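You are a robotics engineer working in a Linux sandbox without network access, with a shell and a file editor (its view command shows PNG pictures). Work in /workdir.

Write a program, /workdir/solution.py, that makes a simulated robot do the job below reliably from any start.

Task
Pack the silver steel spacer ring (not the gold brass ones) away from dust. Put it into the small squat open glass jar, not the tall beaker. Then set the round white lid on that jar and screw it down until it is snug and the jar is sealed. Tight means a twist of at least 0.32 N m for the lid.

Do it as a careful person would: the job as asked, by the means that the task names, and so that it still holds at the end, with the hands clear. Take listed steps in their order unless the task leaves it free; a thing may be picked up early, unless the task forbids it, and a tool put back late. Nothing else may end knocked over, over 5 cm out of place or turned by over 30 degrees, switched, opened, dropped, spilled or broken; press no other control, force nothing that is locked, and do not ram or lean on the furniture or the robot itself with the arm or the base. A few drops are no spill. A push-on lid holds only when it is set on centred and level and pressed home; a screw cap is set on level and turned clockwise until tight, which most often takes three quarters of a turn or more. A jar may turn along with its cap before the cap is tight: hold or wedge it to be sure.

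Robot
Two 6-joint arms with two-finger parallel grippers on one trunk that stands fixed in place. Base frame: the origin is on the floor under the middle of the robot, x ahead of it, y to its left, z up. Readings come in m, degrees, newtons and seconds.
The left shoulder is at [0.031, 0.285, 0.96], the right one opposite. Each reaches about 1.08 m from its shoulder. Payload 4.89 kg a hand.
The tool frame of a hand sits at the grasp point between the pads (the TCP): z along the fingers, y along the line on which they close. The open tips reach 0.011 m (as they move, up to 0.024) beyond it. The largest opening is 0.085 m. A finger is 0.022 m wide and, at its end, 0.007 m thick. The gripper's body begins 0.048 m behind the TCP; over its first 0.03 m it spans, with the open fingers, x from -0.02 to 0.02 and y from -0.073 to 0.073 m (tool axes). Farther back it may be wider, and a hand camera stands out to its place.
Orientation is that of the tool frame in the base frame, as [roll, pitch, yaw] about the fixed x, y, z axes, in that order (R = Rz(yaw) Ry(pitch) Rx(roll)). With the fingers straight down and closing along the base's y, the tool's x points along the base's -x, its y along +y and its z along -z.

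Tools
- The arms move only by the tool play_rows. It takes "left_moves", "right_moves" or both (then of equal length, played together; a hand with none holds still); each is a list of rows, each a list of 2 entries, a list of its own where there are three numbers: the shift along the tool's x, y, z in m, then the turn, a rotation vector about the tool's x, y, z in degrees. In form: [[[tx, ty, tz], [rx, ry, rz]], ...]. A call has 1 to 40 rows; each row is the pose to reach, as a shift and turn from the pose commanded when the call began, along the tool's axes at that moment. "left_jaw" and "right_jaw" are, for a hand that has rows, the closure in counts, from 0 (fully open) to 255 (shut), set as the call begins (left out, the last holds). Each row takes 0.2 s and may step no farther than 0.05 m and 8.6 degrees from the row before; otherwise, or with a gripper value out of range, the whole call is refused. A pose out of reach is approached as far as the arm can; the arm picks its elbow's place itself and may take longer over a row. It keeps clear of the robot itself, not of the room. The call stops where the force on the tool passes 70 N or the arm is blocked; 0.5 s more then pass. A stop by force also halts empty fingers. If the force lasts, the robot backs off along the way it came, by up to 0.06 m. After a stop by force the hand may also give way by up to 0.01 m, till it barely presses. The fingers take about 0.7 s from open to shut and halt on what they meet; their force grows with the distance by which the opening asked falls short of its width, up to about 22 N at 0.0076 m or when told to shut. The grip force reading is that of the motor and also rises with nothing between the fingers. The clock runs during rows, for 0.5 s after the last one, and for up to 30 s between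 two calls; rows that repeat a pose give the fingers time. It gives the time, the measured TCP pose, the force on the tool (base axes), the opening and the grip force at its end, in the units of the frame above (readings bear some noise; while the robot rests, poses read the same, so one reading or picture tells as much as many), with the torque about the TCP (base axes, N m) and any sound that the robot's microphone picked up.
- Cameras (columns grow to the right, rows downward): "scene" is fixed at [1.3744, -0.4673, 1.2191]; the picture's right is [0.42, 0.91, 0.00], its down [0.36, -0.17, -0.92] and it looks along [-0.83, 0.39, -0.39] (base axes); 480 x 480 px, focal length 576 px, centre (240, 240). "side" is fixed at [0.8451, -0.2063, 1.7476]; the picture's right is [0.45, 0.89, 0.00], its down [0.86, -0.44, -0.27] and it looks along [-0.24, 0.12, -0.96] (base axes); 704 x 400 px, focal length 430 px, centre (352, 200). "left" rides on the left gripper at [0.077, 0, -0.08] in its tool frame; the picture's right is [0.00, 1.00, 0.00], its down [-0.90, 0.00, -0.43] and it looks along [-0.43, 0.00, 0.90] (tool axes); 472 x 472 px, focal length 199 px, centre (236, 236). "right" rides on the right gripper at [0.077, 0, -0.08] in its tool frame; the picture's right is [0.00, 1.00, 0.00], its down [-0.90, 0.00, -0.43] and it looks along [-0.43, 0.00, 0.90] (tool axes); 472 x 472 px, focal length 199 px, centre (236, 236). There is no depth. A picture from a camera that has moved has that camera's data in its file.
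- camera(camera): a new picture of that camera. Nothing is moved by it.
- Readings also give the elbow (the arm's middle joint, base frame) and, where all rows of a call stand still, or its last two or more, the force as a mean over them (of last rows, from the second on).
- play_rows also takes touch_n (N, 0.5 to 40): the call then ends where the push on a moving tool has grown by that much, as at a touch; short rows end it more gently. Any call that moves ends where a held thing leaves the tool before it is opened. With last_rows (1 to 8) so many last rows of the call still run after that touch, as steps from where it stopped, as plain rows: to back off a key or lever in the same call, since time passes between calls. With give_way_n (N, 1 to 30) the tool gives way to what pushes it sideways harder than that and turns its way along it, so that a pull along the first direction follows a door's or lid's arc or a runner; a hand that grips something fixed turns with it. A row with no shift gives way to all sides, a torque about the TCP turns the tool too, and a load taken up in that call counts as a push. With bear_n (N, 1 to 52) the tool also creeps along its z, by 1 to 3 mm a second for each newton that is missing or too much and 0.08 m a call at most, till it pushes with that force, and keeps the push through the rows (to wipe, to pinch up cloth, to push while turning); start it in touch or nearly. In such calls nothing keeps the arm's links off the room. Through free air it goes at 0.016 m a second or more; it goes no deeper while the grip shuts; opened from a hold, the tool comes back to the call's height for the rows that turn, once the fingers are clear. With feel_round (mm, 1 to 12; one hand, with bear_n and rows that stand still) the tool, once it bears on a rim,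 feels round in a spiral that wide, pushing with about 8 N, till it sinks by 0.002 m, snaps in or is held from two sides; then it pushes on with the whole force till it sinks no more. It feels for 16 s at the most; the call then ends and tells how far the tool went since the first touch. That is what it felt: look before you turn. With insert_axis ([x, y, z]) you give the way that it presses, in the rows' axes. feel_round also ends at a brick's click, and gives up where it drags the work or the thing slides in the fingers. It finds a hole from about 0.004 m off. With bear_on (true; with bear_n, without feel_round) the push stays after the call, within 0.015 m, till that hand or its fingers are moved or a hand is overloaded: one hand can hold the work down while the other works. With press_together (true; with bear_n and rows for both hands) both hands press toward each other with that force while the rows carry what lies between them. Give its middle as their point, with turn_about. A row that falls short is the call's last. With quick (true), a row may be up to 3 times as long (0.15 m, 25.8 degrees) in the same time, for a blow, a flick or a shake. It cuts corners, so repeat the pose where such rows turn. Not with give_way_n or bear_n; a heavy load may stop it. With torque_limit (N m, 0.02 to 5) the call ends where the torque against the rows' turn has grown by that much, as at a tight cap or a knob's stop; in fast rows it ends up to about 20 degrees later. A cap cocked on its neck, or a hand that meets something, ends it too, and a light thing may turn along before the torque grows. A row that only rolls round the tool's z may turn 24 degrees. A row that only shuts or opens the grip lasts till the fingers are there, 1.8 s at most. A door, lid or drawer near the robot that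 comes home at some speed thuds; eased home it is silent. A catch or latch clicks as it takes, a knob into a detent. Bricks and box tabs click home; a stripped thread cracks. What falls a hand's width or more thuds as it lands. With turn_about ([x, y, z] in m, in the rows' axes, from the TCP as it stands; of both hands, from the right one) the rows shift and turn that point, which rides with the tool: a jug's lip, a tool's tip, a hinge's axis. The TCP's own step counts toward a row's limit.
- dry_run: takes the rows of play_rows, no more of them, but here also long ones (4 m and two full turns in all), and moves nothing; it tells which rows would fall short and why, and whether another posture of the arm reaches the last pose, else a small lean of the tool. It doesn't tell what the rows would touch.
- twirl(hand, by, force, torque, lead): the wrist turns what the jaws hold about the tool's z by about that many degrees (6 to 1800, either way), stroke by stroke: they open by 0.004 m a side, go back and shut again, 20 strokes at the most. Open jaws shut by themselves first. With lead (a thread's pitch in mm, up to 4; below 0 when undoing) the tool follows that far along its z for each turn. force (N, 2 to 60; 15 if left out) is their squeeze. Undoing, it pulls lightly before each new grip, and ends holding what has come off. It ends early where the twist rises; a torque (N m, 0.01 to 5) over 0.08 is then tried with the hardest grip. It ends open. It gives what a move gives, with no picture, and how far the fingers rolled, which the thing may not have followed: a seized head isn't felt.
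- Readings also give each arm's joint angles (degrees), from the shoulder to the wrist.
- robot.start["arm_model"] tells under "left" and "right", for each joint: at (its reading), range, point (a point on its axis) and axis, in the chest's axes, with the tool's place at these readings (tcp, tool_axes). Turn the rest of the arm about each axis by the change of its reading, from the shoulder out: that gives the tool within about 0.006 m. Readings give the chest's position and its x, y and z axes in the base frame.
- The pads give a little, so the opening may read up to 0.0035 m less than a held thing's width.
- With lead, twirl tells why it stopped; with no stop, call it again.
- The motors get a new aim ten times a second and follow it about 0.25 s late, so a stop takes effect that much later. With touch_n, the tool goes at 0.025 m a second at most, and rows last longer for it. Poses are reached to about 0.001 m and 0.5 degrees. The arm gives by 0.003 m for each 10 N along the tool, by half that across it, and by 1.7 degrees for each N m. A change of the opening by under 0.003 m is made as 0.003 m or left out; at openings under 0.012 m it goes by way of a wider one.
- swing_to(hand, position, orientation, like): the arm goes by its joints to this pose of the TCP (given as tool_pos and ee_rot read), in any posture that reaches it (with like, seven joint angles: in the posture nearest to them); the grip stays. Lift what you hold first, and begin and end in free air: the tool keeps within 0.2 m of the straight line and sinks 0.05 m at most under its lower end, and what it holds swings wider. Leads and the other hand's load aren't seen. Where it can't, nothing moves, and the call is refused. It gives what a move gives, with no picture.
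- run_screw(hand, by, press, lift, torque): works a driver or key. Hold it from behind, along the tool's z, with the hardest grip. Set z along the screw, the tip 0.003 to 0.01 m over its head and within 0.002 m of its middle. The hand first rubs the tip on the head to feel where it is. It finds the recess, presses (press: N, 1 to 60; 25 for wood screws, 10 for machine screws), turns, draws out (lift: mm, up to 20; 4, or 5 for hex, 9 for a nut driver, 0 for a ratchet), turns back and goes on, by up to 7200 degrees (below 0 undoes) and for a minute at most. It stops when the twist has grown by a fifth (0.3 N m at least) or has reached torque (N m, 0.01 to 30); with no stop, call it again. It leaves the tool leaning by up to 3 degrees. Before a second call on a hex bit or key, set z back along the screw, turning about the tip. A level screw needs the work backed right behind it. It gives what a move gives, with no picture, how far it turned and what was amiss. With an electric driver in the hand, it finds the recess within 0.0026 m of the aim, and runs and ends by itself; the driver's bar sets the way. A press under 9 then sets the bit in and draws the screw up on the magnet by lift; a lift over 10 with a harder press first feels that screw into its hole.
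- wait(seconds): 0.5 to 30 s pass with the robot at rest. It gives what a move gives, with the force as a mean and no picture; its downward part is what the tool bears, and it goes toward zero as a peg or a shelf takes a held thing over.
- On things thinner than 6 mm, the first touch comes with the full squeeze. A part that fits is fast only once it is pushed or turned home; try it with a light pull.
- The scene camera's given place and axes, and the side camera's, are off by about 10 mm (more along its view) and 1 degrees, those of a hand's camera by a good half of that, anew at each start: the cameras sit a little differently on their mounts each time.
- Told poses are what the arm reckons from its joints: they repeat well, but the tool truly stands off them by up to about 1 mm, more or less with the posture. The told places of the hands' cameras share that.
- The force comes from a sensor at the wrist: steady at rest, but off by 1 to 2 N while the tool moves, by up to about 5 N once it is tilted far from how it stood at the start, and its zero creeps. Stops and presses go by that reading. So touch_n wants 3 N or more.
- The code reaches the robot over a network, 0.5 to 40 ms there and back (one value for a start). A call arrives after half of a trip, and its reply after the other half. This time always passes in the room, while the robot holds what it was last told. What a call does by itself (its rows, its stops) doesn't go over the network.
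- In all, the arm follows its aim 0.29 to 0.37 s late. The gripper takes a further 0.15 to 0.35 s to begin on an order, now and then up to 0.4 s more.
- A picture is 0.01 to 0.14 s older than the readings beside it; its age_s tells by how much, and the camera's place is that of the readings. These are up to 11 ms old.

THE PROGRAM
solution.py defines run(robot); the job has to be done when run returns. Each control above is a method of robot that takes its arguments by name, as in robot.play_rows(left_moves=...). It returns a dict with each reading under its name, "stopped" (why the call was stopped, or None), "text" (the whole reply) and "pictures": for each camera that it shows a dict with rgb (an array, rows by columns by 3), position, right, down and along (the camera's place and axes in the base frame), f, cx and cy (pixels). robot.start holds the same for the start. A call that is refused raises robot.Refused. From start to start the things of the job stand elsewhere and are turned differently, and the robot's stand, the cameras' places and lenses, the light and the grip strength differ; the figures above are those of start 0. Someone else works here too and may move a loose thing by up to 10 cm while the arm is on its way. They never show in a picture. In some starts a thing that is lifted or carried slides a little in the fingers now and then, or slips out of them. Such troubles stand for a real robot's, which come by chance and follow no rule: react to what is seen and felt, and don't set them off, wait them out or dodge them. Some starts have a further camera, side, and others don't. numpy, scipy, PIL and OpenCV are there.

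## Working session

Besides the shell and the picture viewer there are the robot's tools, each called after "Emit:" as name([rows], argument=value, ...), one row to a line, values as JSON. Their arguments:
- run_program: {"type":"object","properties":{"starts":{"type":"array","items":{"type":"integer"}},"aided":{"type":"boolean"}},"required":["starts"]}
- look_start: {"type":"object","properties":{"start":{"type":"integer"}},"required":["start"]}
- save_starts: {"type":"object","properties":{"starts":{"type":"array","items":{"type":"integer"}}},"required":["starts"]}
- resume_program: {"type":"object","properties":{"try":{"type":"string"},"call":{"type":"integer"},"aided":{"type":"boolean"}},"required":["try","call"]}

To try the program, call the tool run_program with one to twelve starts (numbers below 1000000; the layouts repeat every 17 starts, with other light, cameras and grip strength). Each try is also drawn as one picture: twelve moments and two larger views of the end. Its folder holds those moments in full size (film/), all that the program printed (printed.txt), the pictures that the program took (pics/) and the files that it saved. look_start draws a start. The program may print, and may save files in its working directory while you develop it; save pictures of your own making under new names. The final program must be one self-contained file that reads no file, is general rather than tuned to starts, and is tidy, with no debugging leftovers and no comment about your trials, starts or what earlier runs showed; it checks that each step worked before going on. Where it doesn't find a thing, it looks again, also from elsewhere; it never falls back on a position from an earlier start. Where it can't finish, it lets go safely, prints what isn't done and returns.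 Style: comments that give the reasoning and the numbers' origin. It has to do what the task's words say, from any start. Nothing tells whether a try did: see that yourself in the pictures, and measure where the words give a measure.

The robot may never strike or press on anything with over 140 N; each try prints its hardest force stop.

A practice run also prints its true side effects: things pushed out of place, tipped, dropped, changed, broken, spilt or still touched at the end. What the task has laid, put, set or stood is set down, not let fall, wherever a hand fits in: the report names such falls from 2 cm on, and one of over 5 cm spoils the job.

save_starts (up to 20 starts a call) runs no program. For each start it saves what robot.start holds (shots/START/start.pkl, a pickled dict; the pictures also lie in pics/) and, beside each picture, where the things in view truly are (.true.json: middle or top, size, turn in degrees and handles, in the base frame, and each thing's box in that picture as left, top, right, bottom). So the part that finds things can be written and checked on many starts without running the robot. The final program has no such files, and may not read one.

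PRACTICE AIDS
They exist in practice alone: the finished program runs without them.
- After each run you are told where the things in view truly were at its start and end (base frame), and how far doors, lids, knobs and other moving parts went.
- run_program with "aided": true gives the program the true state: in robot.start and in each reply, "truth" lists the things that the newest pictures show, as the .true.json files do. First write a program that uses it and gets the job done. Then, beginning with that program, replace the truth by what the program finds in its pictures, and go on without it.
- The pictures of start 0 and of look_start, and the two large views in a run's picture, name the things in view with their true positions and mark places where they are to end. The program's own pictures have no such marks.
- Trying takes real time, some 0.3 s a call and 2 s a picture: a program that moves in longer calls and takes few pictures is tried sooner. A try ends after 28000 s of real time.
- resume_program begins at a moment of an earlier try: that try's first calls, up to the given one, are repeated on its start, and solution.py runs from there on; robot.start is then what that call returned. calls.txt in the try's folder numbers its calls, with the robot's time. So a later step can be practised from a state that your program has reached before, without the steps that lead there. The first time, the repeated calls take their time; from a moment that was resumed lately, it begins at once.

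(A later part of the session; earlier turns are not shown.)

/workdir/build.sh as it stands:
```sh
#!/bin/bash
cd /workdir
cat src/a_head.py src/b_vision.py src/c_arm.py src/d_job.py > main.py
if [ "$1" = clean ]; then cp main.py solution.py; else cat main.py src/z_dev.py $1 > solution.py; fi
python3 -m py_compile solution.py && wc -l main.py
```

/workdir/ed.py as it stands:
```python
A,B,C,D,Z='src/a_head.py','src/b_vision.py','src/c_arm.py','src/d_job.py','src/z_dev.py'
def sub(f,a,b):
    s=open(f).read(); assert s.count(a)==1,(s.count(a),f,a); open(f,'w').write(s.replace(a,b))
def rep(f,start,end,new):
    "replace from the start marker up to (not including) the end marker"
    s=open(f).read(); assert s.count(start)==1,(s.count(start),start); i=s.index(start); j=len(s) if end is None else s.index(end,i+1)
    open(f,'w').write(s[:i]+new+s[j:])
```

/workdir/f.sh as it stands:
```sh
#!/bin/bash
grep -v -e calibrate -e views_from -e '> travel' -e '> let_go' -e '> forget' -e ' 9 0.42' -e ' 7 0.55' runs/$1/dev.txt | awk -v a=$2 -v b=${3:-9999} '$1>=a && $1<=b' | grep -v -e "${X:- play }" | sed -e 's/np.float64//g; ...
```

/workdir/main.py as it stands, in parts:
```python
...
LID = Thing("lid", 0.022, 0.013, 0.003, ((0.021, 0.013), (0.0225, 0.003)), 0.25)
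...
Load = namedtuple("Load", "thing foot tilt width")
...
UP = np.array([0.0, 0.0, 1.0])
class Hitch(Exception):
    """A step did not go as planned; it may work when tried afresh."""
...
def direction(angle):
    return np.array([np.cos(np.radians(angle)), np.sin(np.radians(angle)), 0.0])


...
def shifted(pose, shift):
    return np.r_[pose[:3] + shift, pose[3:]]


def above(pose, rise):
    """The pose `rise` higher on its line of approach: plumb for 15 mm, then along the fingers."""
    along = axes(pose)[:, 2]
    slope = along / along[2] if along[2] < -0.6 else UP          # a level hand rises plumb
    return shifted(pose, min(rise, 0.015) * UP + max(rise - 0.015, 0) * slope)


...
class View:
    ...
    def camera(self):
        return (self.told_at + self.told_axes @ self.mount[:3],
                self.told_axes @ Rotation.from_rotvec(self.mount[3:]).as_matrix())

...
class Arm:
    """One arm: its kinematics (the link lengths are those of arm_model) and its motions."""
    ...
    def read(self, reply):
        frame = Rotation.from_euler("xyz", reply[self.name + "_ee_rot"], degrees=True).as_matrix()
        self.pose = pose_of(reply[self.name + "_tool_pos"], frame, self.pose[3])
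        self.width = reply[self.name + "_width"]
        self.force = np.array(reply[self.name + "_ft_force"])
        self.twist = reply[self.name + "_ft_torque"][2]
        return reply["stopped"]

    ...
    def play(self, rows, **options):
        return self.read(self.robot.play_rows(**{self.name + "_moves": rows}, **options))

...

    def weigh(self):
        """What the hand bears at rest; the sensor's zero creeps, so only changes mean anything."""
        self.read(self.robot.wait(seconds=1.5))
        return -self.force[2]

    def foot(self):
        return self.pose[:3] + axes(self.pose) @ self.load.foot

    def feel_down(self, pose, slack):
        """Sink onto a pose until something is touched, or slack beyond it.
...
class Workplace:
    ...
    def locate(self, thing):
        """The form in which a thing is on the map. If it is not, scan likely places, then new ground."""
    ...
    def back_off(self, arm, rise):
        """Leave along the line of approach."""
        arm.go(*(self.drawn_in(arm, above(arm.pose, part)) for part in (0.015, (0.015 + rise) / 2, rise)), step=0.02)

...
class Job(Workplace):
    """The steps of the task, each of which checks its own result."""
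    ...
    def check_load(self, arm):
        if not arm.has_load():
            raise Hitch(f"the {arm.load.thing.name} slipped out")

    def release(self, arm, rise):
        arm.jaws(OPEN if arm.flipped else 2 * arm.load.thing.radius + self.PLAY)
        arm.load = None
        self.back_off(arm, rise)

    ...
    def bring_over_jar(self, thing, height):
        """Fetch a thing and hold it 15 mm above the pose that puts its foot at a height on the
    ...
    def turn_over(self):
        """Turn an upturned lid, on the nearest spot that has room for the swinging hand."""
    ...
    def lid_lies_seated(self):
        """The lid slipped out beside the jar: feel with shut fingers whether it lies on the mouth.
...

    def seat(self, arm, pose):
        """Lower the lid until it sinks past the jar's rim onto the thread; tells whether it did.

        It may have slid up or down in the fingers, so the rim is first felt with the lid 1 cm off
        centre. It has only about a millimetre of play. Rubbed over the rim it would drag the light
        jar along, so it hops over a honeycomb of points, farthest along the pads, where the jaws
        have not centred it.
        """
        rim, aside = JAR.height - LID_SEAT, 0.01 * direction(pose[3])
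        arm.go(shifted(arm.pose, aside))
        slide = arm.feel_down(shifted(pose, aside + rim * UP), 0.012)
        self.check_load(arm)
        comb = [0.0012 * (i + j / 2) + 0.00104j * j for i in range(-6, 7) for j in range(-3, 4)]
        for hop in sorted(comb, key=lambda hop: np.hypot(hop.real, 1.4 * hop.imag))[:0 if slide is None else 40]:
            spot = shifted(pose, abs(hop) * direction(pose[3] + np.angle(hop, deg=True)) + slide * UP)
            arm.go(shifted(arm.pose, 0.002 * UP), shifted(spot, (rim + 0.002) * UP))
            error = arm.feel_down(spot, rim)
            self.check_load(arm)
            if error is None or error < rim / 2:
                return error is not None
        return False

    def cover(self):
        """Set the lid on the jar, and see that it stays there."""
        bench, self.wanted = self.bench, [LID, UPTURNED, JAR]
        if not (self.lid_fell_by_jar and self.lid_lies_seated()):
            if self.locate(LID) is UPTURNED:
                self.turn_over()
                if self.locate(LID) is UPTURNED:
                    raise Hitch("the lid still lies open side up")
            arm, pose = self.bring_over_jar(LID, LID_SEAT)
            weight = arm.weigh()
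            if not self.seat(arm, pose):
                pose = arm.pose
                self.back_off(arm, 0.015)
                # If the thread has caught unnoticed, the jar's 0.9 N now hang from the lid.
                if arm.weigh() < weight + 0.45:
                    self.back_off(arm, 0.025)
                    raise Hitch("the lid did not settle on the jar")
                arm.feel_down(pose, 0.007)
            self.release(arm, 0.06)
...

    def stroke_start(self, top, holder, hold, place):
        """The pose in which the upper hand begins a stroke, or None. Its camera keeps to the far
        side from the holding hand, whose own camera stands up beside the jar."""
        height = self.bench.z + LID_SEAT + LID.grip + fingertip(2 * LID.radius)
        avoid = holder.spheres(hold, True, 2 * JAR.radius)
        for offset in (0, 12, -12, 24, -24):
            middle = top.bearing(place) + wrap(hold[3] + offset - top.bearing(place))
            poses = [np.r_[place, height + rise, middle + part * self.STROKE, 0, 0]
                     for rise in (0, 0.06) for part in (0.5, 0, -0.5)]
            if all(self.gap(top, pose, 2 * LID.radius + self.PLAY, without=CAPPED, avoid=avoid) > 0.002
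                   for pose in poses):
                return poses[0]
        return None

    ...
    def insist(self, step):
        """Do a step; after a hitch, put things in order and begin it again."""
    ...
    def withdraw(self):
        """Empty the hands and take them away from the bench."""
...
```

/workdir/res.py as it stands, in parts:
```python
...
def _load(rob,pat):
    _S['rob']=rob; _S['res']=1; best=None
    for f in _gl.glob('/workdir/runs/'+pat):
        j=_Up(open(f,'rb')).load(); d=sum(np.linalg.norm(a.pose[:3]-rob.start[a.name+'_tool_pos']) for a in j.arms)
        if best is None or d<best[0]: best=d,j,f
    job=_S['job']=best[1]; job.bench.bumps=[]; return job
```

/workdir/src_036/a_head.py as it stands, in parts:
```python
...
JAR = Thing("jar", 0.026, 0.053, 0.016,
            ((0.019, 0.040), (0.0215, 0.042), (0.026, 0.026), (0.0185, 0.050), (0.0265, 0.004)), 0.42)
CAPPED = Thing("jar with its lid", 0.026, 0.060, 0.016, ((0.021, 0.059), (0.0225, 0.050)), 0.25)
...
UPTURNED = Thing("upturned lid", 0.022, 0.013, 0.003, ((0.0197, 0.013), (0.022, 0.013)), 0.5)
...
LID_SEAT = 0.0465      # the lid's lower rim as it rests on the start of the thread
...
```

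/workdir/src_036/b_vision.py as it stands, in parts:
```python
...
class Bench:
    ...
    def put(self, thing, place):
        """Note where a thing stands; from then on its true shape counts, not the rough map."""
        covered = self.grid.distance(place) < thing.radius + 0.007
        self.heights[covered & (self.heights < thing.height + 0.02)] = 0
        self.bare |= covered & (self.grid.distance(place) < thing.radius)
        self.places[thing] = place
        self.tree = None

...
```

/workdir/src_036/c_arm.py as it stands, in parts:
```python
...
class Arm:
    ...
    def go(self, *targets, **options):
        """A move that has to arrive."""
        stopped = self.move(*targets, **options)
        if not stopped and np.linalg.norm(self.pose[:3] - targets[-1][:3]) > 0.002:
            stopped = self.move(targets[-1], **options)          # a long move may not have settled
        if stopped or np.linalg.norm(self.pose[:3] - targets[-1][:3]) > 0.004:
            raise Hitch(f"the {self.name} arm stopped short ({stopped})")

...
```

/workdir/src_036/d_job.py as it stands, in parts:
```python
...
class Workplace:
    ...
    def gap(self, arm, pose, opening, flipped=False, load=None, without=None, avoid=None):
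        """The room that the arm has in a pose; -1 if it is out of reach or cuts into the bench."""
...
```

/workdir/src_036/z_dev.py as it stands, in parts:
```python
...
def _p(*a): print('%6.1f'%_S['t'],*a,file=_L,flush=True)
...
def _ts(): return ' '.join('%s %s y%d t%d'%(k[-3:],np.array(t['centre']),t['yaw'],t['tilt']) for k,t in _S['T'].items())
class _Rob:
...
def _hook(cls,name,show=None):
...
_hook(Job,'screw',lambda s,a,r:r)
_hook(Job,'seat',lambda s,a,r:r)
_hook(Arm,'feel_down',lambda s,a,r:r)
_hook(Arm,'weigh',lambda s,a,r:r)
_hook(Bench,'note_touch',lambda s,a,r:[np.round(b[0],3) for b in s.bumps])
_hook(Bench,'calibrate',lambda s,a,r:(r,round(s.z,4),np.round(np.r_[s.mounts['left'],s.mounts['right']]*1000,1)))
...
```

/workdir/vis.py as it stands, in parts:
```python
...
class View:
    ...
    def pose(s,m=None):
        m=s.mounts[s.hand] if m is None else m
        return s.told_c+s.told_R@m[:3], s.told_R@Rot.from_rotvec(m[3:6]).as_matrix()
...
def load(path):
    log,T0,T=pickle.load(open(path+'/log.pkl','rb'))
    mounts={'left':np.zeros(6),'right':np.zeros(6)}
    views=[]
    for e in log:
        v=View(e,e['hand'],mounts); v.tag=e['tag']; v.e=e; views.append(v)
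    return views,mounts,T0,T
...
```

```bash
cd /workdir; cat res.py; cat probe5.py; cat > probe6.py <<'E'

def _probe(rob):
    import pickle
    s0=pickle.load(open('/workdir/shots/0/start.pkl','rb')) if 'arm_model' not in rob.start else rob.start
    rob.start={**s0,**rob.start}
    job=Job(rob); arm=job.arms[1]; arm.load=Load(LID,np.zeros(3),0,arm.width); arm.shut=True
    _p('start',arm.pose,arm.force)
    fd=Arm.feel_down
    def f(s,pose,slack):
        e=fd(s,pose,slack); rob.camera(camera='right'); T=_S['T']
        print('%.1f'%(1000*e) if e is not None else None,np.round(1000*(np.array(T['lid']['centre'])-T['crystal jar']['centre'])),'t',T['lid']['tilt'],'jar',T['crystal jar']['centre'][:2],'tcp',np.round(s.pose[:3],4),s.force)
        return e
    Arm.feel_down=f
    rob.camera(camera='right'); print(_ts(),arm.pose,arm.force)
    print(job.seat(arm,shifted(arm.pose,-0.015*UP)))
def run(robot): _probe(_Rob(robot))
E
./build.sh probe6.py
```

```text
import glob as _gl
def _load(rob,pat):
    _S['rob']=rob; _S['res']=1; best=None
    for f in _gl.glob('/workdir/runs/'+pat):
        j=_Up(open(f,'rb')).load(); d=sum(np.linalg.norm(a.pose[:3]-rob.start[a.name+'_tool_pos']) for a in j.arms)
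        if best is None or d<best[0]: best=d,j,f
    job=_S['job']=best[1]; job.bench.bumps=[]; return job

def _run(rob):
    job=_load(rob,'030_start*/state2_*')
    old=Arm.take_up; n=[0]
    def take_up(s,thing,foot):
        old(s,thing,foot)
        if thing is LID:
            s.load=s.load._replace(foot=s.load.foot+(0.002,0,0.007))
    Arm.take_up=take_up
    fd=Arm.feel_down
    def feel(s,pose,slack):
        r=fd(s,pose,slack)
        if abs(slack-0.0065)<1e-6 and r is not None and r<0.003:
            n[0]+=1
            return 0.006 if n[0]<4 else None
        return r
    Arm.feel_down=feel
    for st in (job.cover,job.seal,job.put_back): job.insist(st)
    job.withdraw()
1576 main.py
```

Emit:
resume_program(try="037_start133", call=324, aided=true)

```text
start 133: the program ran to its end; ended at 671 s after 7 calls; force stops 0; side effects: crystal jar/cap is still touched; picture: runs/039_start133/film.png
truly, at the start (base frame, m): steel spacer middle [0.771, -0.244, 0.765], turned 102.0 degrees; crystal jar middle [0.745, 0.009, 0.786], turned 131.0 degrees
truly, at the end (base frame, m): steel spacer middle [0.746, 0.01, 0.77], turned -28.0 degrees; crystal jar middle [0.745, 0.009, 0.787], turned 131.0 degrees; lid middle [0.745, 0.009, 0.813], turned -8.0 degrees; long optical post middle [1.01, 0.03, 0.803], turned -90.0 degrees; short optical post middle [1.01, -0.01, 0.791], turned -90.0 degrees; post rack middle [1.01, -0.03, 0.773], turned -90.0 degrees; thumbscrew middle [1.008, 0.137, 0.775], turned -90.0 degrees; thumbscrew middle [1.032, 0.114, 0.775], turned -90.0 degrees; screw tray middle [1.02, 0.15, 0.771], turned -90.0 degrees; thumbscrew middle [1.008, 0.183, 0.775], turned -90.0 degrees; thumbscrew middle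 [1.032, 0.16, 0.775], turned -90.0 degrees; upper mirror knob middle [1.017, -0.182, 0.862], turned to 0.0 degrees (shut 0.0, open 120.0); lower mirror knob middle [1.041, -0.158, 0.828], turned to 0.0 degrees (shut 0.0, open 120.0); freshly glued glass cube middle [1.09, 0.07, 0.775], turned -105.0 degrees; freshly glued mirror middle [1.1, 0.0, 0.768], turned -80.0 degrees; medium optical post middle [1.1, -0.08, 0.79], turned -90.0 degrees
truly, parts that move: upper mirror knob turns from 0 (shut) to 120 (open) degrees: 0 at the start, 0 to 0 on the way, 0 at the end; lower mirror knob turns from 0 (shut) to 120 (open) degrees: 0 at the start, 0 to 0 on the way, 0 at the end; waveplate lever turns from 0 (shut) to 46 (open) degrees: -0 at the start, -0 to -0 on the way, -0 at the end; filter wheel turns from 0 (shut) to 270 (open) degrees: 0 at the start, 0 to 0 on the way, 0 at the end
cer [0.745 0.009 0.769] y-28 t0 jar [0.745 0.009 0.786] y131 t0 lid [0.746 0.009 0.828] y-8 t0 [  0.7471   0.0085   0.8472 -11.8187   0.1977  10.7   ] [1.1 0.2 1.9]
0.2 [10. -1. 33.] t 0 jar [0.745, 0.009] tcp [0.757  0.0066 0.8389] [-0.1  0.8  2.1]
0.0 [ 0.  0. 26.] t 0 jar [0.745, 0.009] tcp [0.7467 0.0087 0.8324] [0.5 1.5 2. ]
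True
```

```bash
cd /workdir; X=zzz W=160 ./f.sh 039_start133 0; cat > solution.py <<'E'
def run(robot):
    s=robot.start
    print([s.get(k) for k in('time','right_tool_pos','right_ee_rot','right_ft_force','right_ft_torque','stopped')])
    r=robot.camera(camera='right')
    print([(t['name'],t['centre'],t['tilt']) for t in r['truth'] if t['name'] in('lid','crystal jar')])
E
```

```text
 0.0 start [ 0.7471 0.0085 0.8472 -11.8187 0.1977 10.7 ] [1.1 0.2 1.9]
 663.5 play r 3 {} [0.7573 0.0069 0.8479] [179.8 -10.7 168.2] F [-0.6 1.1 0.7] Tz 0.04 w 0.0437 41.8 
 666.7 play r 27 {touch_n: 4} [0.757 0.0066 0.8389] [179.8 -10.8 168.2] F [-0.1 0.8 2.1] Tz 0.03 w 0.0437 42.1 ["row 13 right hand: TOUCH
 666.7 = feel_down 0.000200000000000089
 668.2 play r 4 {} [0.7465 0.0084 0.8406] [179.8 -10.7 168.2] F [0.7 1.2 0.8] Tz 0.04 w 0.0437 41.4 
 671.2 play r 20 {touch_n: 4} [0.7467 0.0087 0.8324] [179.8 -10.7 168.2] F [0.5 1.5 2.0] Tz 0.06 w 0.0437 41.8 ["row 12 right hand: TOUCH
 671.2 = feel_down 0.0
 671.2 = seat True
```

Emit:
resume_program(try="037_start133", call=328, aided=true)

```text
start 133: the program ran to its end; ended at 670 s after 1 calls; force stops 0; side effects: crystal jar/cap is still touched; picture: runs/040_start133/film.png
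truly, at the start (base frame, m): steel spacer middle [0.771, -0.244, 0.765], turned 102.0 degrees; crystal jar middle [0.745, 0.009, 0.786], turned 131.0 degrees
truly, at the end (base frame, m): steel spacer middle [0.746, 0.009, 0.769], turned -28.0 degrees; crystal jar middle [0.745, 0.009, 0.786], turned 131.0 degrees; lid middle [0.746, 0.009, 0.82], turned -8.0 degrees; long optical post middle [1.01, 0.03, 0.803], turned -90.0 degrees; short optical post middle [1.01, -0.01, 0.791], turned -90.0 degrees; post rack middle [1.01, -0.03, 0.773], turned -90.0 degrees; thumbscrew middle [1.008, 0.137, 0.775], turned -90.0 degrees; thumbscrew middle [1.032, 0.114, 0.775], turned -90.0 degrees; screw tray middle [1.02, 0.15, 0.771], turned -90.0 degrees; thumbscrew middle [1.008, 0.183, 0.775], turned -90.0 degrees; thumbscrew middle [1.032, 0.16, 0.775], turned -90.0 degrees; upper mirror knob middle [1.017, -0.182, 0.862], turned to 0.0 degrees (shut 0.0, open 120.0); lower mirror knob middle [1.041, -0.158, 0.828], turned to 0.0 degrees (shut 0.0, open 120.0); freshly glued glass cube middle [1.09, 0.07, 0.775], turned -105.0 degrees; freshly glued mirror middle [1.1, 0.0, 0.768], turned -80.0 degrees; medium optical post middle [1.1, -0.08, 0.79], turned -90.0 degrees
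truly, parts that move: upper mirror knob turns from 0 (shut) to 120 (open) degrees: 0 at the start, 0 to 0 on the way, 0 at the end; lower mirror knob turns from 0 (shut) to 120 (open) degrees: 0 at the start, 0 to 0 on the way, 0 at the end
[669.8, [0.7475, 0.0083, 0.839], [-179.9, -10.3, 168.1], [0.4, 0.4, 1.3], [-0.09, 0.02, 0.02], "stopped in row 7 (right hand): the force on the tool changed by as much as was asked; the commanded pose now lies on the row's line, as far along as the tool got"]
[('crystal jar', [0.745, 0.009, 0.786], 0), ('lid', [0.746, 0.009, 0.82], 0)]
```

```bash
cd /workdir; for f in runs/03[2-6]_*/dev.txt; do awk '/= weigh/{if(!on){on=1;n=0}} on&&/= feel_down/{n++} /= seat/{printf "%d%s ", n-1, ($4=="True"?"":"F"); on=0; skip=1}' $f; done; echo; python3 - <<'E'
from ed import *
rep(D,"    def seat(self, arm, pose):","    def stroke_start(",'''    def seat(self, arm, pose):
        """Lower the lid until it sinks past the jar's rim onto the thread; tells whether it did.

        It may have slid up or down in the fingers, so the rim is first felt with the lid 1 cm off
        centre. It has under a millimetre of play. Rubbed over the rim it would drag the light jar
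        along, so it hops over a honeycomb of points, farthest along the pads, where the jaws have
        not centred it.
        """
        rim, aside = JAR.height - LID_SEAT, 0.01 * direction(pose[3])
        arm.go(shifted(arm.pose, aside))
        slide = arm.feel_down(shifted(pose, aside + rim * UP), 0.012)
        self.check_load(arm)
        if slide is None:
            return False
        comb = sorted((0.0012 * (i + j / 2) + 0.00104j * j for i in range(-6, 7) for j in range(-3, 4)),
                      key=lambda hop: np.hypot(hop.real, 1.4 * hop.imag))
        # The arm's own error is as large as the play, so the likeliest points get a second try.
        for hop in comb[:11] + comb[:35]:
            spot = shifted(pose, abs(hop) * direction(pose[3] + np.angle(hop, deg=True)) + slide * UP)
            arm.go(shifted(arm.pose, 0.002 * UP), shifted(spot, (rim + 0.002) * UP))
            error = arm.feel_down(spot, rim)
            self.check_load(arm)
            if error is None or error < rim / 2:
                return error is not None
        return self.has_caught(arm, np.r_[pose[:2], arm.pose[2], pose[3:]])

    def has_caught(self, arm, pose):
        """Whether the thread took the lid unnoticed, as it can after a slide in the fingers.

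        The lid has come to rest in this pose. Clear of the jar (48 mm, the sum of their radii), a
        free lid can sink lower, while a jar that hangs from it meets the bench at the same level.
        """
        beside = max((shifted(pose, way * direction(pose[3])) for way in (0.055, -0.055)),
                     key=lambda place: self.gap(arm, place, arm.opening, load=arm.load))
        arm.go(above(arm.pose, 0.015), above(beside, 0.015), step=0.005, touch_n=6)
        touched = arm.feel_down(beside, 0.003) is not None
        arm.go(above(beside, 0.015), above(pose, 0.015), step=0.01)
        return touched and arm.feel_down(pose, 0.003) is not None

    def cover(self):
        """Set the lid on the jar."""
        bench, self.wanted = self.bench, [LID, UPTURNED, JAR]
        if not (self.lid_fell_by_jar and self.lid_lies_seated()):
            if self.locate(LID) is UPTURNED:
                self.turn_over()
                if self.locate(LID) is UPTURNED:
                    raise Hitch("the lid still lies open side up")
            arm, pose = self.bring_over_jar(LID, LID_SEAT)
            if not self.seat(arm, pose):
                self.back_off(arm, 0.04)
                raise Hitch("the lid did not settle on the jar")
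            self.release(arm, 0.06)
        self.wanted = [CAPPED, JAR]
        bench.put(CAPPED, bench.places.pop(JAR))

''')
rep(C,"    def weigh(self):","    def foot(self):","")
sub(C,'''        self.force = np.array(reply[self.name + "_ft_force"])
''',"")
sub(Z,"_hook(Arm,'weigh',lambda s,a,r:r)\n","_hook(Job,'has_caught',lambda s,a,r:r)\n")
sub(Z,"_hook(Job,'seat',lambda s,a,r:r)\n","_hook(Job,'seat')\n_hook(Job,'seat',lambda s,a,r:r)\n")
E
grep -n '\.force' src/*.py; ls runs/036_start{104,115,127,124}/state2*
```

```text
1 1 1 6 1 1 1 1 40F 3 10 1 1 1 1 3 1 1 1 3 1 1 1 1 1 1 1 6 19 1 3 1 1 1 1 1 1 0F 3 6 1 1 1 1 1 4 4 2 1 3 1 1 1 3 1 3 1 2 1 1 1 
runs/036_start104/state2_call188.pkl
runs/036_start115/state2_call128.pkl
runs/036_start124/state2_call231.pkl
runs/036_start127/state2_call129.pkl
```

```bash
cd /workdir; f=$(grep -l '= seat False' runs/032_*/dev.txt); echo $f; for g in $f; do grep -e INHAND -e '= sight jar ' -e '= seat' -e 'see jar 1' $g | sed -e 's/np.float64//g;s/array//g;s/  */ /g' -e "s/[(',)]//g" | cut -c1-170 | tail -9; done; cat > probe7.py <<'E'

def _run(rob):
    job=_load(rob,'036_start*/state2_*')
    n=[0]; seat=Job.seat; fd=Arm.feel_down
    def _seat(s,arm,pose):
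        n[0]+=1
        return seat(s,arm,shifted(pose,0.0075*direction(pose[3]+90)) if n[0]==1 else pose)
    Job.seat=_seat
    def feel(s,pose,slack):
        r=fd(s,pose,slack)
        return 0.006 if n[0]==2 and abs(slack-0.0065)<1e-6 and r is not None else r
    Arm.feel_down=feel
    for st in (job.cover,job.seal,job.put_back): job.insist(st)
    job.withdraw()
E
./build.sh "res.py probe7.py"
```

```text
runs/032_start62/dev.txt
 226.6 INHAND steel spacer [-0.7 -0.7 0.3] tilt 0
 226.6 see jar 1 0.008 [0.41 ERR -0.3 -0.6]
 349.5 INHAND lid [-0.3 -0.3 0.5] tilt 0
 349.5 see jar 1 0.008 [0.46 ERR -2.0 5.4]
 494.0 = seat False cpu 0.3
 624.6 = seat True cpu 0.0
1581 main.py
```

Emit:
resume_program(try="036_start115", call=128, aided=true)

```text
start 115: the program ran to its end; ended at 1144 s after 419 calls; force stops 0; side effects: none; picture: runs/041_start115/film.png
truly, at the start (base frame, m): steel spacer middle [0.829, -0.194, 0.765], turned -169.0 degrees; crystal jar middle [0.946, 0.084, 0.786], turned 105.0 degrees
truly, at the end (base frame, m): steel spacer middle [0.938, 0.085, 0.769], turned 151.0 degrees; crystal jar middle [0.947, 0.084, 0.786], turned 106.0 degrees
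truly, parts that move: upper mirror knob turns from 0 (shut) to 120 (open) degrees: 0 at the start, 0 to 0 on the way, 0 at the end; lower mirror knob turns from 0 (shut) to 120 (open) degrees: 0 at the start, 0 to 0 on the way, 0 at the end; waveplate lever turns from 0 (shut) to 46 (open) degrees: -0 at the start, -0 to -0 on the way, -0 at the end
Once more: the lid did not settle on the jar
Once more: the left arm stopped short (stopped in row 5 (left hand): the held thing left the tool; the commanded pose is now the measured one)
The spacer is in the jar; the lid was turned 262 degrees, to 0.49 N m.
```

```bash
cd /workdir; grep -B8 -A2 '= has_caught' runs/041_start115/dev.txt | sed -e 's/np.float64//g;s/array//g;s/  */ /g' -e "s/[(',)]//g" -e 's/; the commanded.*//;s/stopped in row/row/;s/ cpu .*//;s/the force on the tool changed.*/TOUCH/' | cut -c1-150; tail -1 runs/041_start115/dev.txt | cut -c1-140
```

```text
 524.1 play l 3 {touch_n: 5} [0.9504 0.0921 0.843 ] [-179.5 20.4 98.2] F [0.5 0.4 -0.5] Tz 0.0 w 0.0436 30.6 
 526.0 play l 21 {touch_n: 4} [0.9503 0.092 0.8406] [-179.5 20.4 98.2] F [0.8 0.2 0.9] Tz 0.0 w 0.0436 30.7 ["row 7 left hand: TOUCH
 526.0 = feel_down 0.006399999999999961
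 530.1 play l 17 {touch_n: 6} [0.9449 0.1413 0.8553] [179.5 19.7 97.9] F [0.6 -0.5 0.0] Tz 0.0 w 0.0436 30.8 
 531.9 play l 5 {touch_n: 5} [0.9446 0.1422 0.8453] [-179.9 20.1 98.6] F [0.4 0.4 0.0] Tz 0.01 w 0.0436 30.9 
 535.2 play l 13 {touch_n: 4} [0.9446 0.1422 0.8354] [-179.8 20.1 98.1] F [0.3 -0.3 -0.3] Tz 0.03 w 0.0436 30.2 
 535.2 = feel_down None
 538.1 play l 11 {} [0.9516 0.088 0.8557] [-179.8 20.1 98.1] F [0.0 0.5 -0.2] Tz 0.02 w 0.0436 30.8 
 538.1 = has_caught False
 538.1 = seat False
 539.8 play l 5 {} [0.9416 0.1006 0.8954] [179.7 20.2 97.9] F [0.7 0.1 -0.6] Tz -0.02 w 0.0436 30.7 
--
 876.2 play l 17 {touch_n: 6} [0.888 0.0764 0.8486] [179.7 9.6 -172.1] F [0.2 -0.9 -0.4] Tz 0.04 w 0.0432 30.9 
 877.9 play l 5 {touch_n: 5} [0.8891 0.0766 0.8391] [179.8 10.1 -172.1] F [-0.1 -0.4 0.2] Tz 0.04 w 0.0432 31.1 
 880.4 play l 14 {touch_n: 4} [0.8895 0.0761 0.8336] [-179.9 10.1 -171.7] F [0.1 -0.6 1.7] Tz 0.05 w 0.0432 31.0 ["row 10 left hand: TOUCH
 880.4 = feel_down -0.00019999999999997797
 883.1 play l 10 {} [0.9433 0.0838 0.8482] [-179.9 10.0 -171.7] F [-0.1 -0.4 0.1] Tz 0.03 w 0.0432 30.9 
 884.8 play l 5 {touch_n: 5} [0.9435 0.084 0.839 ] [-180.0 9.5 -171.8] F [0.1 -0.6 0.0] Tz 0.04 w 0.0432 31.8 
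 887.3 play l 14 {touch_n: 4} [0.9434 0.084 0.8336] [-179.9 10.1 -171.7] F [0.1 -0.2 1.6] Tz 0.04 w 0.0432 31.0 ["row 10 left hand: TOUCH
 887.3 = feel_down -0.00019999999999997797
 887.3 = has_caught True
 887.3 = seat True
 887.3 > release left 0.06
1144.0 END cer [0.938 0.085 0.769] y151 t0 jar [0.947 0.084 0.786] y106 t0 lid [0.947 0.084 0.81 ] y-46 t0 real 2270.3637981414795 cpu 62.92
```

```bash
cd /workdir; cp -r src src_042; ./build.sh clean; awk 'length>120' solution.py | wc -l; grep -c -i -E 'truth|pickle|open\(|debug|trial|layout' solution.py; md5sum solution.py
```

```text
1581 main.py
0
0
61d95517f119893b86cf30823c927222  solution.py
```

Emit:
run_program(starts=[140,141,142,143,144,145,146,147,148,149,150,151])

```text
start 140: the program ran to its end; ended at 474 s after 221 calls; force stops 0; side effects: none; picture: runs/042_start140/film.png
truly, at the start (base frame, m): steel spacer middle [0.78, -0.084, 0.765], turned -83.0 degrees; crystal jar middle [0.81, 0.025, 0.786], turned 100.0 degrees
truly, at the end (base frame, m): steel spacer middle [0.81, 0.024, 0.769], turned 150.0 degrees; crystal jar middle [0.81, 0.024, 0.786], turned 100.0 degrees
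truly, parts that move: upper mirror knob turns from 0 (shut) to 120 (open) degrees: 0 at the start, 0 to 0 on the way, 0 at the end; lower mirror knob turns from 0 (shut) to 120 (open) degrees: 0 at the start, 0 to 0 on the way, 0 at the end; waveplate lever turns from 0 (shut) to 46 (open) degrees: -0 at the start, -0 to -0 on the way, -0 at the end
The spacer is in the jar; the lid was turned 263 degrees, to 0.51 N m.

start 141: the program ran to its end; ended at 883 s after 419 calls; force stops 0; side effects: none; picture: runs/042_start141/film.png
truly, at the start (base frame, m): steel spacer middle [0.588, -0.1, 0.765], turned -19.0 degrees; crystal jar middle [0.246, 0.15, 0.786], turned 131.0 degrees; lid middle [0.535, 0.585, 0.943], turned -90.0 degrees; upper mirror knob middle [0.517, -0.032, 0.862], turned to 0.0 degrees (shut 0.0, open 120.0); vent valve knob middle [0.732, 0.49, 0.819], turned to 0.0 degrees (shut 0.0, open 90.0); pump line valve knob middle [0.732, 0.415, 0.819], turned to 0.0 degrees (shut 0.0, open 90.0); deionised water bottle middle [0.535, 0.585, 0.854], turned -90.0 degrees; lab beaker middle [0.535, 0.49, 0.807], turned -90.0 degrees; pump button middle [0.732, 0.345, 0.813], slid to -0.0 (shut 0.0, open 0.004); lower mirror knob middle [0.541, -0.008, 0.828], turned to 0.0 degrees (shut 0.0, open 120.0); vacuum box lid middle [0.873, 0.42, 0.866], turned to -0.0 degrees (shut 0.0, open 100.0); acrylic cleaner dish middle [0.621, 0.463, 0.772], turned -90.0 degrees; waveplate lever middle [0.564, -0.228, 0.854], turned to -0.0 degrees (shut 0.0, open 46.0); wiping sponge middle [0.61, 0.335, 0.776]; greasy brass spacer middle [0.68, 0.62, 0.767], turned -90.0 degrees; degreased brass spacer middle [0.62, 0.625, 0.767],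 turned -90.0 degrees
truly, at the end (base frame, m): steel spacer middle [0.249, 0.15, 0.769], turned 23.0 degrees; crystal jar middle [0.248, 0.151, 0.786], turned 129.0 degrees; lid middle [0.535, 0.585, 0.943], turned -90.0 degrees; beam shutter middle [0.56, -0.492, 0.865], slid to 0.0 (shut 0.0, open 0.025); filter wheel middle [0.584, -0.418, 0.845], turned to 0.0 degrees (shut 0.0, open 270.0); lab beaker middle [0.535, 0.49, 0.807], turned -90.0 degrees; deionised water bottle middle [0.535, 0.585, 0.854], turned -90.0 degrees; waveplate lever middle [0.564, -0.228, 0.854], turned to -0.0 degrees (shut 0.0, open 46.0); thumbscrew middle [0.508, 0.333, 0.775], turned -90.0 degrees; hex key middle [0.485, -0.34, 0.762], turned -90.0 degrees; thumbscrew middle [0.532, 0.31, 0.775], turned -90.0 degrees; thumbscrew middle [0.508, 0.287, 0.775], turned -90.0 degrees; screw tray middle [0.52, 0.3, 0.771], turned -90.0 degrees; beam block on its post middle [0.72, -0.41, 0.825], turned 0.0 degrees; wiping sponge middle [0.61, 0.335, 0.776]; acrylic cleaner dish middle [0.621, 0.463, 0.772], turned -90.0 degrees
truly, parts that move: upper mirror knob turns from 0 (shut) to 120 (open) degrees: 0 at the start, 0 to 0 on the way, 0 at the end; vent valve knob turns from 0 (shut) to 90 (open) degrees: 0 at the start, 0 to 0 on the way, 0 at the end; pump line valve knob turns from 0 (shut) to 90 (open) degrees: 0 at the start, 0 to 0 on the way, 0 at the end; pump button slides from 0 (shut) to 4 (open) mm: -0 at the start, -0 to -0 on the way, -0 at the end; lower mirror knob turns from 0 (shut) to 120 (open) degrees: 0 at the start, 0 to 0 on the way, 0 at the end; vacuum box lid turns from 0 (shut) to 100 (open) degrees: -0 at the start, -0 to -0 on the way, -0 at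 the end; waveplate lever turns from 0 (shut) to 46 (open) degrees: -0 at the start, -0 to -0 on the way, -0 at the end; bath start button slides from 0 (shut) to 4 (open) mm: -0 at the start, -0 to -0 on the way, -0 at the end
Once more: the fingers did not come down beside the steel spacer
Once more: the right arm stopped short (stopped in row 5 (right hand): the held thing left the tool; the commanded pose is now the measured one)
Once more: the jaws missed the steel spacer
The spacer is in the jar; the lid was turned 267 degrees, to 0.56 N m.

start 142: the program ran to its end; ended at 542 s after 255 calls; force stops 0; side effects: none; picture: runs/042_start142/film.png
truly, at the start (base frame, m): steel spacer middle [0.969, -0.378, 0.765], turned 160.0 degrees; crystal jar middle [0.807, 0.077, 0.786], turned -142.0 degrees
truly, at the end (base frame, m): steel spacer middle [0.807, 0.077, 0.769], turned 111.0 degrees; crystal jar middle [0.807, 0.077, 0.786], turned -141.0 degrees
truly, parts that move: upper mirror knob turns from 0 (shut) to 120 (open) degrees: 0 at the start, 0 to 0 on the way, 0 at the end; lower mirror knob turns from 0 (shut) to 120 (open) degrees: 0 at the start, 0 to 0 on the way, 0 at the end; waveplate lever turns from 0 (shut) to 46 (open) degrees: -0 at the start, -0 to -0 on the way, -0 at the end; filter wheel turns from 0 (shut) to 270 (open) degrees: 0 at the start, 0 to 0 on the way, 0 at the end; beam shutter slides from 0 (shut) to 25 (open) mm: 0 at the start, 0 to 0 on the way, 0 at the end; pump button slides from 0 (shut) to 4 (open) mm: -0 at the start, -0 to -0 on the way, -0 at the end
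The spacer is in the jar; the lid was turned 263 degrees, to 0.48 N m.

start 143: the program ran to its end; ended at 610 s after 281 calls; force stops 0; side effects: none; picture: runs/042_start143/film.png
truly, at the start (base frame, m): steel spacer middle [0.795, -0.254, 0.765], turned -78.0 degrees; crystal jar middle [0.815, 0.098, 0.786], turned 19.0 degrees
truly, at the end (base frame, m): steel spacer middle [0.813, 0.099, 0.769], turned -135.0 degrees; crystal jar middle [0.815, 0.098, 0.786], turned 19.0 degrees
truly, parts that move: upper mirror knob turns from 0 (shut) to 120 (open) degrees: 0 at the start, 0 to 0 on the way, 0 at the end; lower mirror knob turns from 0 (shut) to 120 (open) degrees: 0 at the start, 0 to 0 on the way, 0 at the end; waveplate lever turns from 0 (shut) to 46 (open) degrees: -0 at the start, -0 to -0 on the way, -0 at the end
Once more: the jaws missed the steel spacer
The spacer is in the jar; the lid was turned 263 degrees, to 0.50 N m.

start 144: the program ran to its end; ended at 587 s after 273 calls; force stops 0; side effects: none; picture: runs/042_start144/film.png
truly, at the start (base frame, m): steel spacer middle [0.961, 0.631, 0.765], turned -15.0 degrees; crystal jar middle [0.594, 0.59, 0.786], turned 158.0 degrees
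truly, at the end (base frame, m): steel spacer middle [0.593, 0.589, 0.769], turned -72.0 degrees; crystal jar middle [0.593, 0.589, 0.786], turned 148.0 degrees; lid middle [0.593, 0.589, 0.81], turned 50.0 degrees
truly, parts that move: upper mirror knob turns from 0 (shut) to 120 (open) degrees: 0 at the start, 0 to 0 on the way, 0 at the end; lower mirror knob turns from 0 (shut) to 120 (open) degrees: 0 at the start, 0 to 0 on the way, 0 at the end; waveplate lever turns from 0 (shut) to 46 (open) degrees: -0 at the start, -0 to -0 on the way, -0 at the end; filter wheel turns from 0 (shut) to 270 (open) degrees: 0 at the start, 0 to 0 on the way, 0 at the end; beam shutter slides from 0 (shut) to 25 (open) mm: 0 at the start, 0 to 0 on the way, 0 at the end
The spacer is in the jar; the lid was turned 270 degrees, to 0.50 N m.

start 145: the program ran to its end; ended at 456 s after 216 calls; force stops 0; side effects: none; picture: runs/042_start145/film.png
truly, at the start (base frame, m): steel spacer middle [0.907, -0.165, 0.765], turned 14.0 degrees; crystal jar middle [0.791, 0.223, 0.786], turned -9.0 degrees
truly, at the end (base frame, m): steel spacer middle [0.791, 0.217, 0.769], turned 17.0 degrees; crystal jar middle [0.791, 0.224, 0.786], turned -9.0 degrees
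truly, parts that move: upper mirror knob turns from 0 (shut) to 120 (open) degrees: 0 at the start, 0 to 0 on the way, 0 at the end; lower mirror knob turns from 0 (shut) to 120 (open) degrees: 0 at the start, 0 to 0 on the way, 0 at the end; waveplate lever turns from 0 (shut) to 46 (open) degrees: -0 at the start, -0 to -0 on the way, -0 at the end
The spacer is in the jar; the lid was turned 263 degrees, to 0.52 N m.

start 146: the program ran to its end; ended at 464 s after 215 calls; force stops 0; side effects: none; picture: runs/042_start146/film.png
truly, at the start (base frame, m): steel spacer middle [0.929, -0.075, 0.765], turned -118.0 degrees; crystal jar middle [0.798, 0.199, 0.786], turned -177.0 degrees; upper mirror knob middle [1.017, -0.132, 0.862], turned to 0.0 degrees (shut 0.0, open 120.0); lid middle [0.9, 0.03, 0.766], turned -90.0 degrees
truly, at the end (base frame, m): steel spacer middle [0.799, 0.198, 0.769], turned -153.0 degrees; crystal jar middle [0.798, 0.198, 0.786], turned -176.0 degrees
truly, parts that move: upper mirror knob turns from 0 (shut) to 120 (open) degrees: 0 at the start, 0 to 0 on the way, 0 at the end; lower mirror knob turns from 0 (shut) to 120 (open) degrees: 0 at the start, 0 to 0 on the way, 0 at the end; waveplate lever turns from 0 (shut) to 46 (open) degrees: -0 at the start, -0 to -0 on the way, -0 at the end
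The spacer is in the jar; the lid was turned 263 degrees, to 0.54 N m.

start 147: the program ran to its end; ended at 568 s after 252 calls; force stops 0; side effects: none; picture: runs/042_start147/film.png
truly, at the start (base frame, m): steel spacer middle [0.908, -0.154, 0.765], turned 51.0 degrees; crystal jar middle [0.983, 0.333, 0.786], turned -131.0 degrees
truly, at the end (base frame, m): steel spacer middle [0.983, 0.333, 0.769], turned -13.0 degrees; crystal jar middle [0.984, 0.332, 0.786], turned -134.0 degrees
truly, parts that move: upper mirror knob turns from 0 (shut) to 120 (open) degrees: 0 at the start, 0 to 0 on the way, 0 at the end; lower mirror knob turns from 0 (shut) to 120 (open) degrees: 0 at the start, 0 to 0 on the way, 0 at the end; waveplate lever turns from 0 (shut) to 46 (open) degrees: -0 at the start, -0 to -0 on the way, -0 at the end
The spacer is in the jar; the lid was turned 265 degrees, to 0.56 N m.

start 148: the program ran to its end; ended at 460 s after 211 calls; force stops 0; side effects: none; picture: runs/042_start148/film.png
truly, at the start (base frame, m): steel spacer middle [0.892, -0.197, 0.765], turned -159.0 degrees; crystal jar middle [0.76, 0.183, 0.786], turned 0.0 degrees
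truly, at the end (base frame, m): steel spacer middle [0.758, 0.182, 0.769], turned 174.0 degrees; crystal jar middle [0.76, 0.183, 0.786], turned -2.0 degrees
truly, parts that move: upper mirror knob turns from 0 (shut) to 120 (open) degrees: 0 at the start, 0 to 0 on the way, 0 at the end; lower mirror knob turns from 0 (shut) to 120 (open) degrees: 0 at the start, 0 to 0 on the way, 0 at the end; waveplate lever turns from 0 (shut) to 46 (open) degrees: -0 at the start, -0 to -0 on the way, -0 at the end; filter wheel turns from 0 (shut) to 270 (open) degrees: 0 at the start, 0 to 0 on the way, 0 at the end; beam shutter slides from 0 (shut) to 25 (open) mm: 0 at the start, 0 to 0 on the way, 0 at the end
The spacer is in the jar; the lid was turned 264 degrees, to 0.49 N m.

start 149: the program ran to its end; ended at 568 s after 253 calls; force stops 0; side effects: none; picture: runs/042_start149/film.png
truly, at the start (base frame, m): steel spacer middle [0.829, -0.194, 0.765], turned -169.0 degrees; crystal jar middle [0.946, 0.084, 0.786], turned 105.0 degrees
truly, at the end (base frame, m): steel spacer middle [0.947, 0.083, 0.769], turned 155.0 degrees; crystal jar middle [0.947, 0.083, 0.786], turned 106.0 degrees
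truly, parts that move: upper mirror knob turns from 0 (shut) to 120 (open) degrees: 0 at the start, 0 to 0 on the way, 0 at the end; lower mirror knob turns from 0 (shut) to 120 (open) degrees: 0 at the start, 0 to 0 on the way, 0 at the end; waveplate lever turns from 0 (shut) to 46 (open) degrees: -0 at the start, -0 to -0 on the way, -0 at the end
The spacer is in the jar; the lid was turned 262 degrees, to 0.49 N m.

start 150: the program ran to its end; ended at 589 s after 265 calls; force stops 0; side effects: none; picture: runs/042_start150/film.png
truly, at the start (base frame, m): steel spacer middle [0.771, -0.244, 0.765], turned 102.0 degrees; crystal jar middle [0.745, 0.009, 0.786], turned 131.0 degrees
truly, at the end (base frame, m): steel spacer middle [0.746, 0.011, 0.769], turned 16.0 degrees; crystal jar middle [0.746, 0.009, 0.786], turned 131.0 degrees
truly, parts that move: upper mirror knob turns from 0 (shut) to 120 (open) degrees: 0 at the start, 0 to 0 on the way, 0 at the end; lower mirror knob turns from 0 (shut) to 120 (open) degrees: 0 at the start, 0 to 0 on the way, 0 at the end; waveplate lever turns from 0 (shut) to 46 (open) degrees: -0 at the start, -0 to -0 on the way, -0 at the end; filter wheel turns from 0 (shut) to 270 (open) degrees: 0 at the start, 0 to 0 on the way, 0 at the end
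Once more: the lid has been moved
The spacer is in the jar; the lid was turned 263 degrees, to 0.52 N m.

start 151: the program ran to its end; ended at 445 s after 209 calls; force stops 0; side effects: none; picture: runs/042_start151/film.png
truly, at the start (base frame, m): steel spacer middle [0.855, -0.22, 0.765], turned -133.0 degrees; crystal jar middle [0.762, -0.023, 0.786], turned -119.0 degrees
truly, at the end (base frame, m): steel spacer middle [0.761, -0.025, 0.769], turned 168.0 degrees; crystal jar middle [0.761, -0.023, 0.786], turned -119.0 degrees
truly, parts that move: upper mirror knob turns from 0 (shut) to 120 (open) degrees: 0 at the start, 0 to 0 on the way, 0 at the end; lower mirror knob turns from 0 (shut) to 120 (open) degrees: 0 at the start, 0 to 0 on the way, 0 at the end; waveplate lever turns from 0 (shut) to 46 (open) degrees: -0 at the start, -0 to -0 on the way, -0 at the end; filter wheel turns from 0 (shut) to 270 (open) degrees: 0 at the start, 0 to 0 on the way, 0 at the end; beam shutter slides from 0 (shut) to 25 (open) mm: 0 at the start, 0 to 0 on the way, 0 at the end
The spacer is in the jar; the lid was turned 263 degrees, to 0.48 N m.
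```

```bash
cd /workdir && md5sum solution.py && wc -l solution.py && ls runs | grep '^042' && ls runs/042_start140 runs/042_start140/film
```

```text
61d95517f119893b86cf30823c927222  solution.py
1581 solution.py
042_start140
042_start141
042_start142
042_start143
042_start144
042_start145
042_start146
042_start147
042_start148
042_start149
042_start150
042_start151
runs/042_start140:
calls.txt
film
film.png
pics
printed.txt
solution.py

runs/042_start140/film:
00_0s.png
01_19s.png
02_54s.png
03_86s.png
04_107s.png
05_142s.png
06_174s.png
07_223s.png
08_281s.png
09_335s.png
10_422s.png
11_474s.png
```

```bash
cd /workdir && python3 -c "
from PIL import Image
import glob
for s in (140,141):
    print(Image.open(f'runs/042_start{s}/film.png').size, [Image.open(p).size for p in sorted(glob.glob(f'runs/042_start{s}/film/*'))][-1])
"; for s in $(seq 140 151); do echo "== $s"; cat runs/042_start$s/printed.txt; done
```

```text
(1280, 1000) (640, 400)
(1280, 1000) (640, 400)
== 140
The spacer is in the jar; the lid was turned 263 degrees, to 0.51 N m.
== 141
Once more: the fingers did not come down beside the steel spacer
Once more: the right arm stopped short (stopped in row 5 (right hand): the held thing left the tool; the commanded pose is now the measured one)
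Once more: the jaws missed the steel spacer
The spacer is in the jar; the lid was turned 267 degrees, to 0.56 N m.
== 142
The spacer is in the jar; the lid was turned 263 degrees, to 0.48 N m.
== 143
Once more: the jaws missed the steel spacer
The spacer is in the jar; the lid was turned 263 degrees, to 0.50 N m.
== 144
The spacer is in the jar; the lid was turned 270 degrees, to 0.50 N m.
== 145
The spacer is in the jar; the lid was turned 263 degrees, to 0.52 N m.
== 146
The spacer is in the jar; the lid was turned 263 degrees, to 0.54 N m.
== 147
The spacer is in the jar; the lid was turned 265 degrees, to 0.56 N m.
== 148
The spacer is in the jar; the lid was turned 264 degrees, to 0.49 N m.
== 149
The spacer is in the jar; the lid was turned 262 degrees, to 0.49 N m.
== 150
Once more: the lid has been moved
The spacer is in the jar; the lid was turned 263 degrees, to 0.52 N m.
== 151
The spacer is in the jar; the lid was turned 263 degrees, to 0.48 N m.
```

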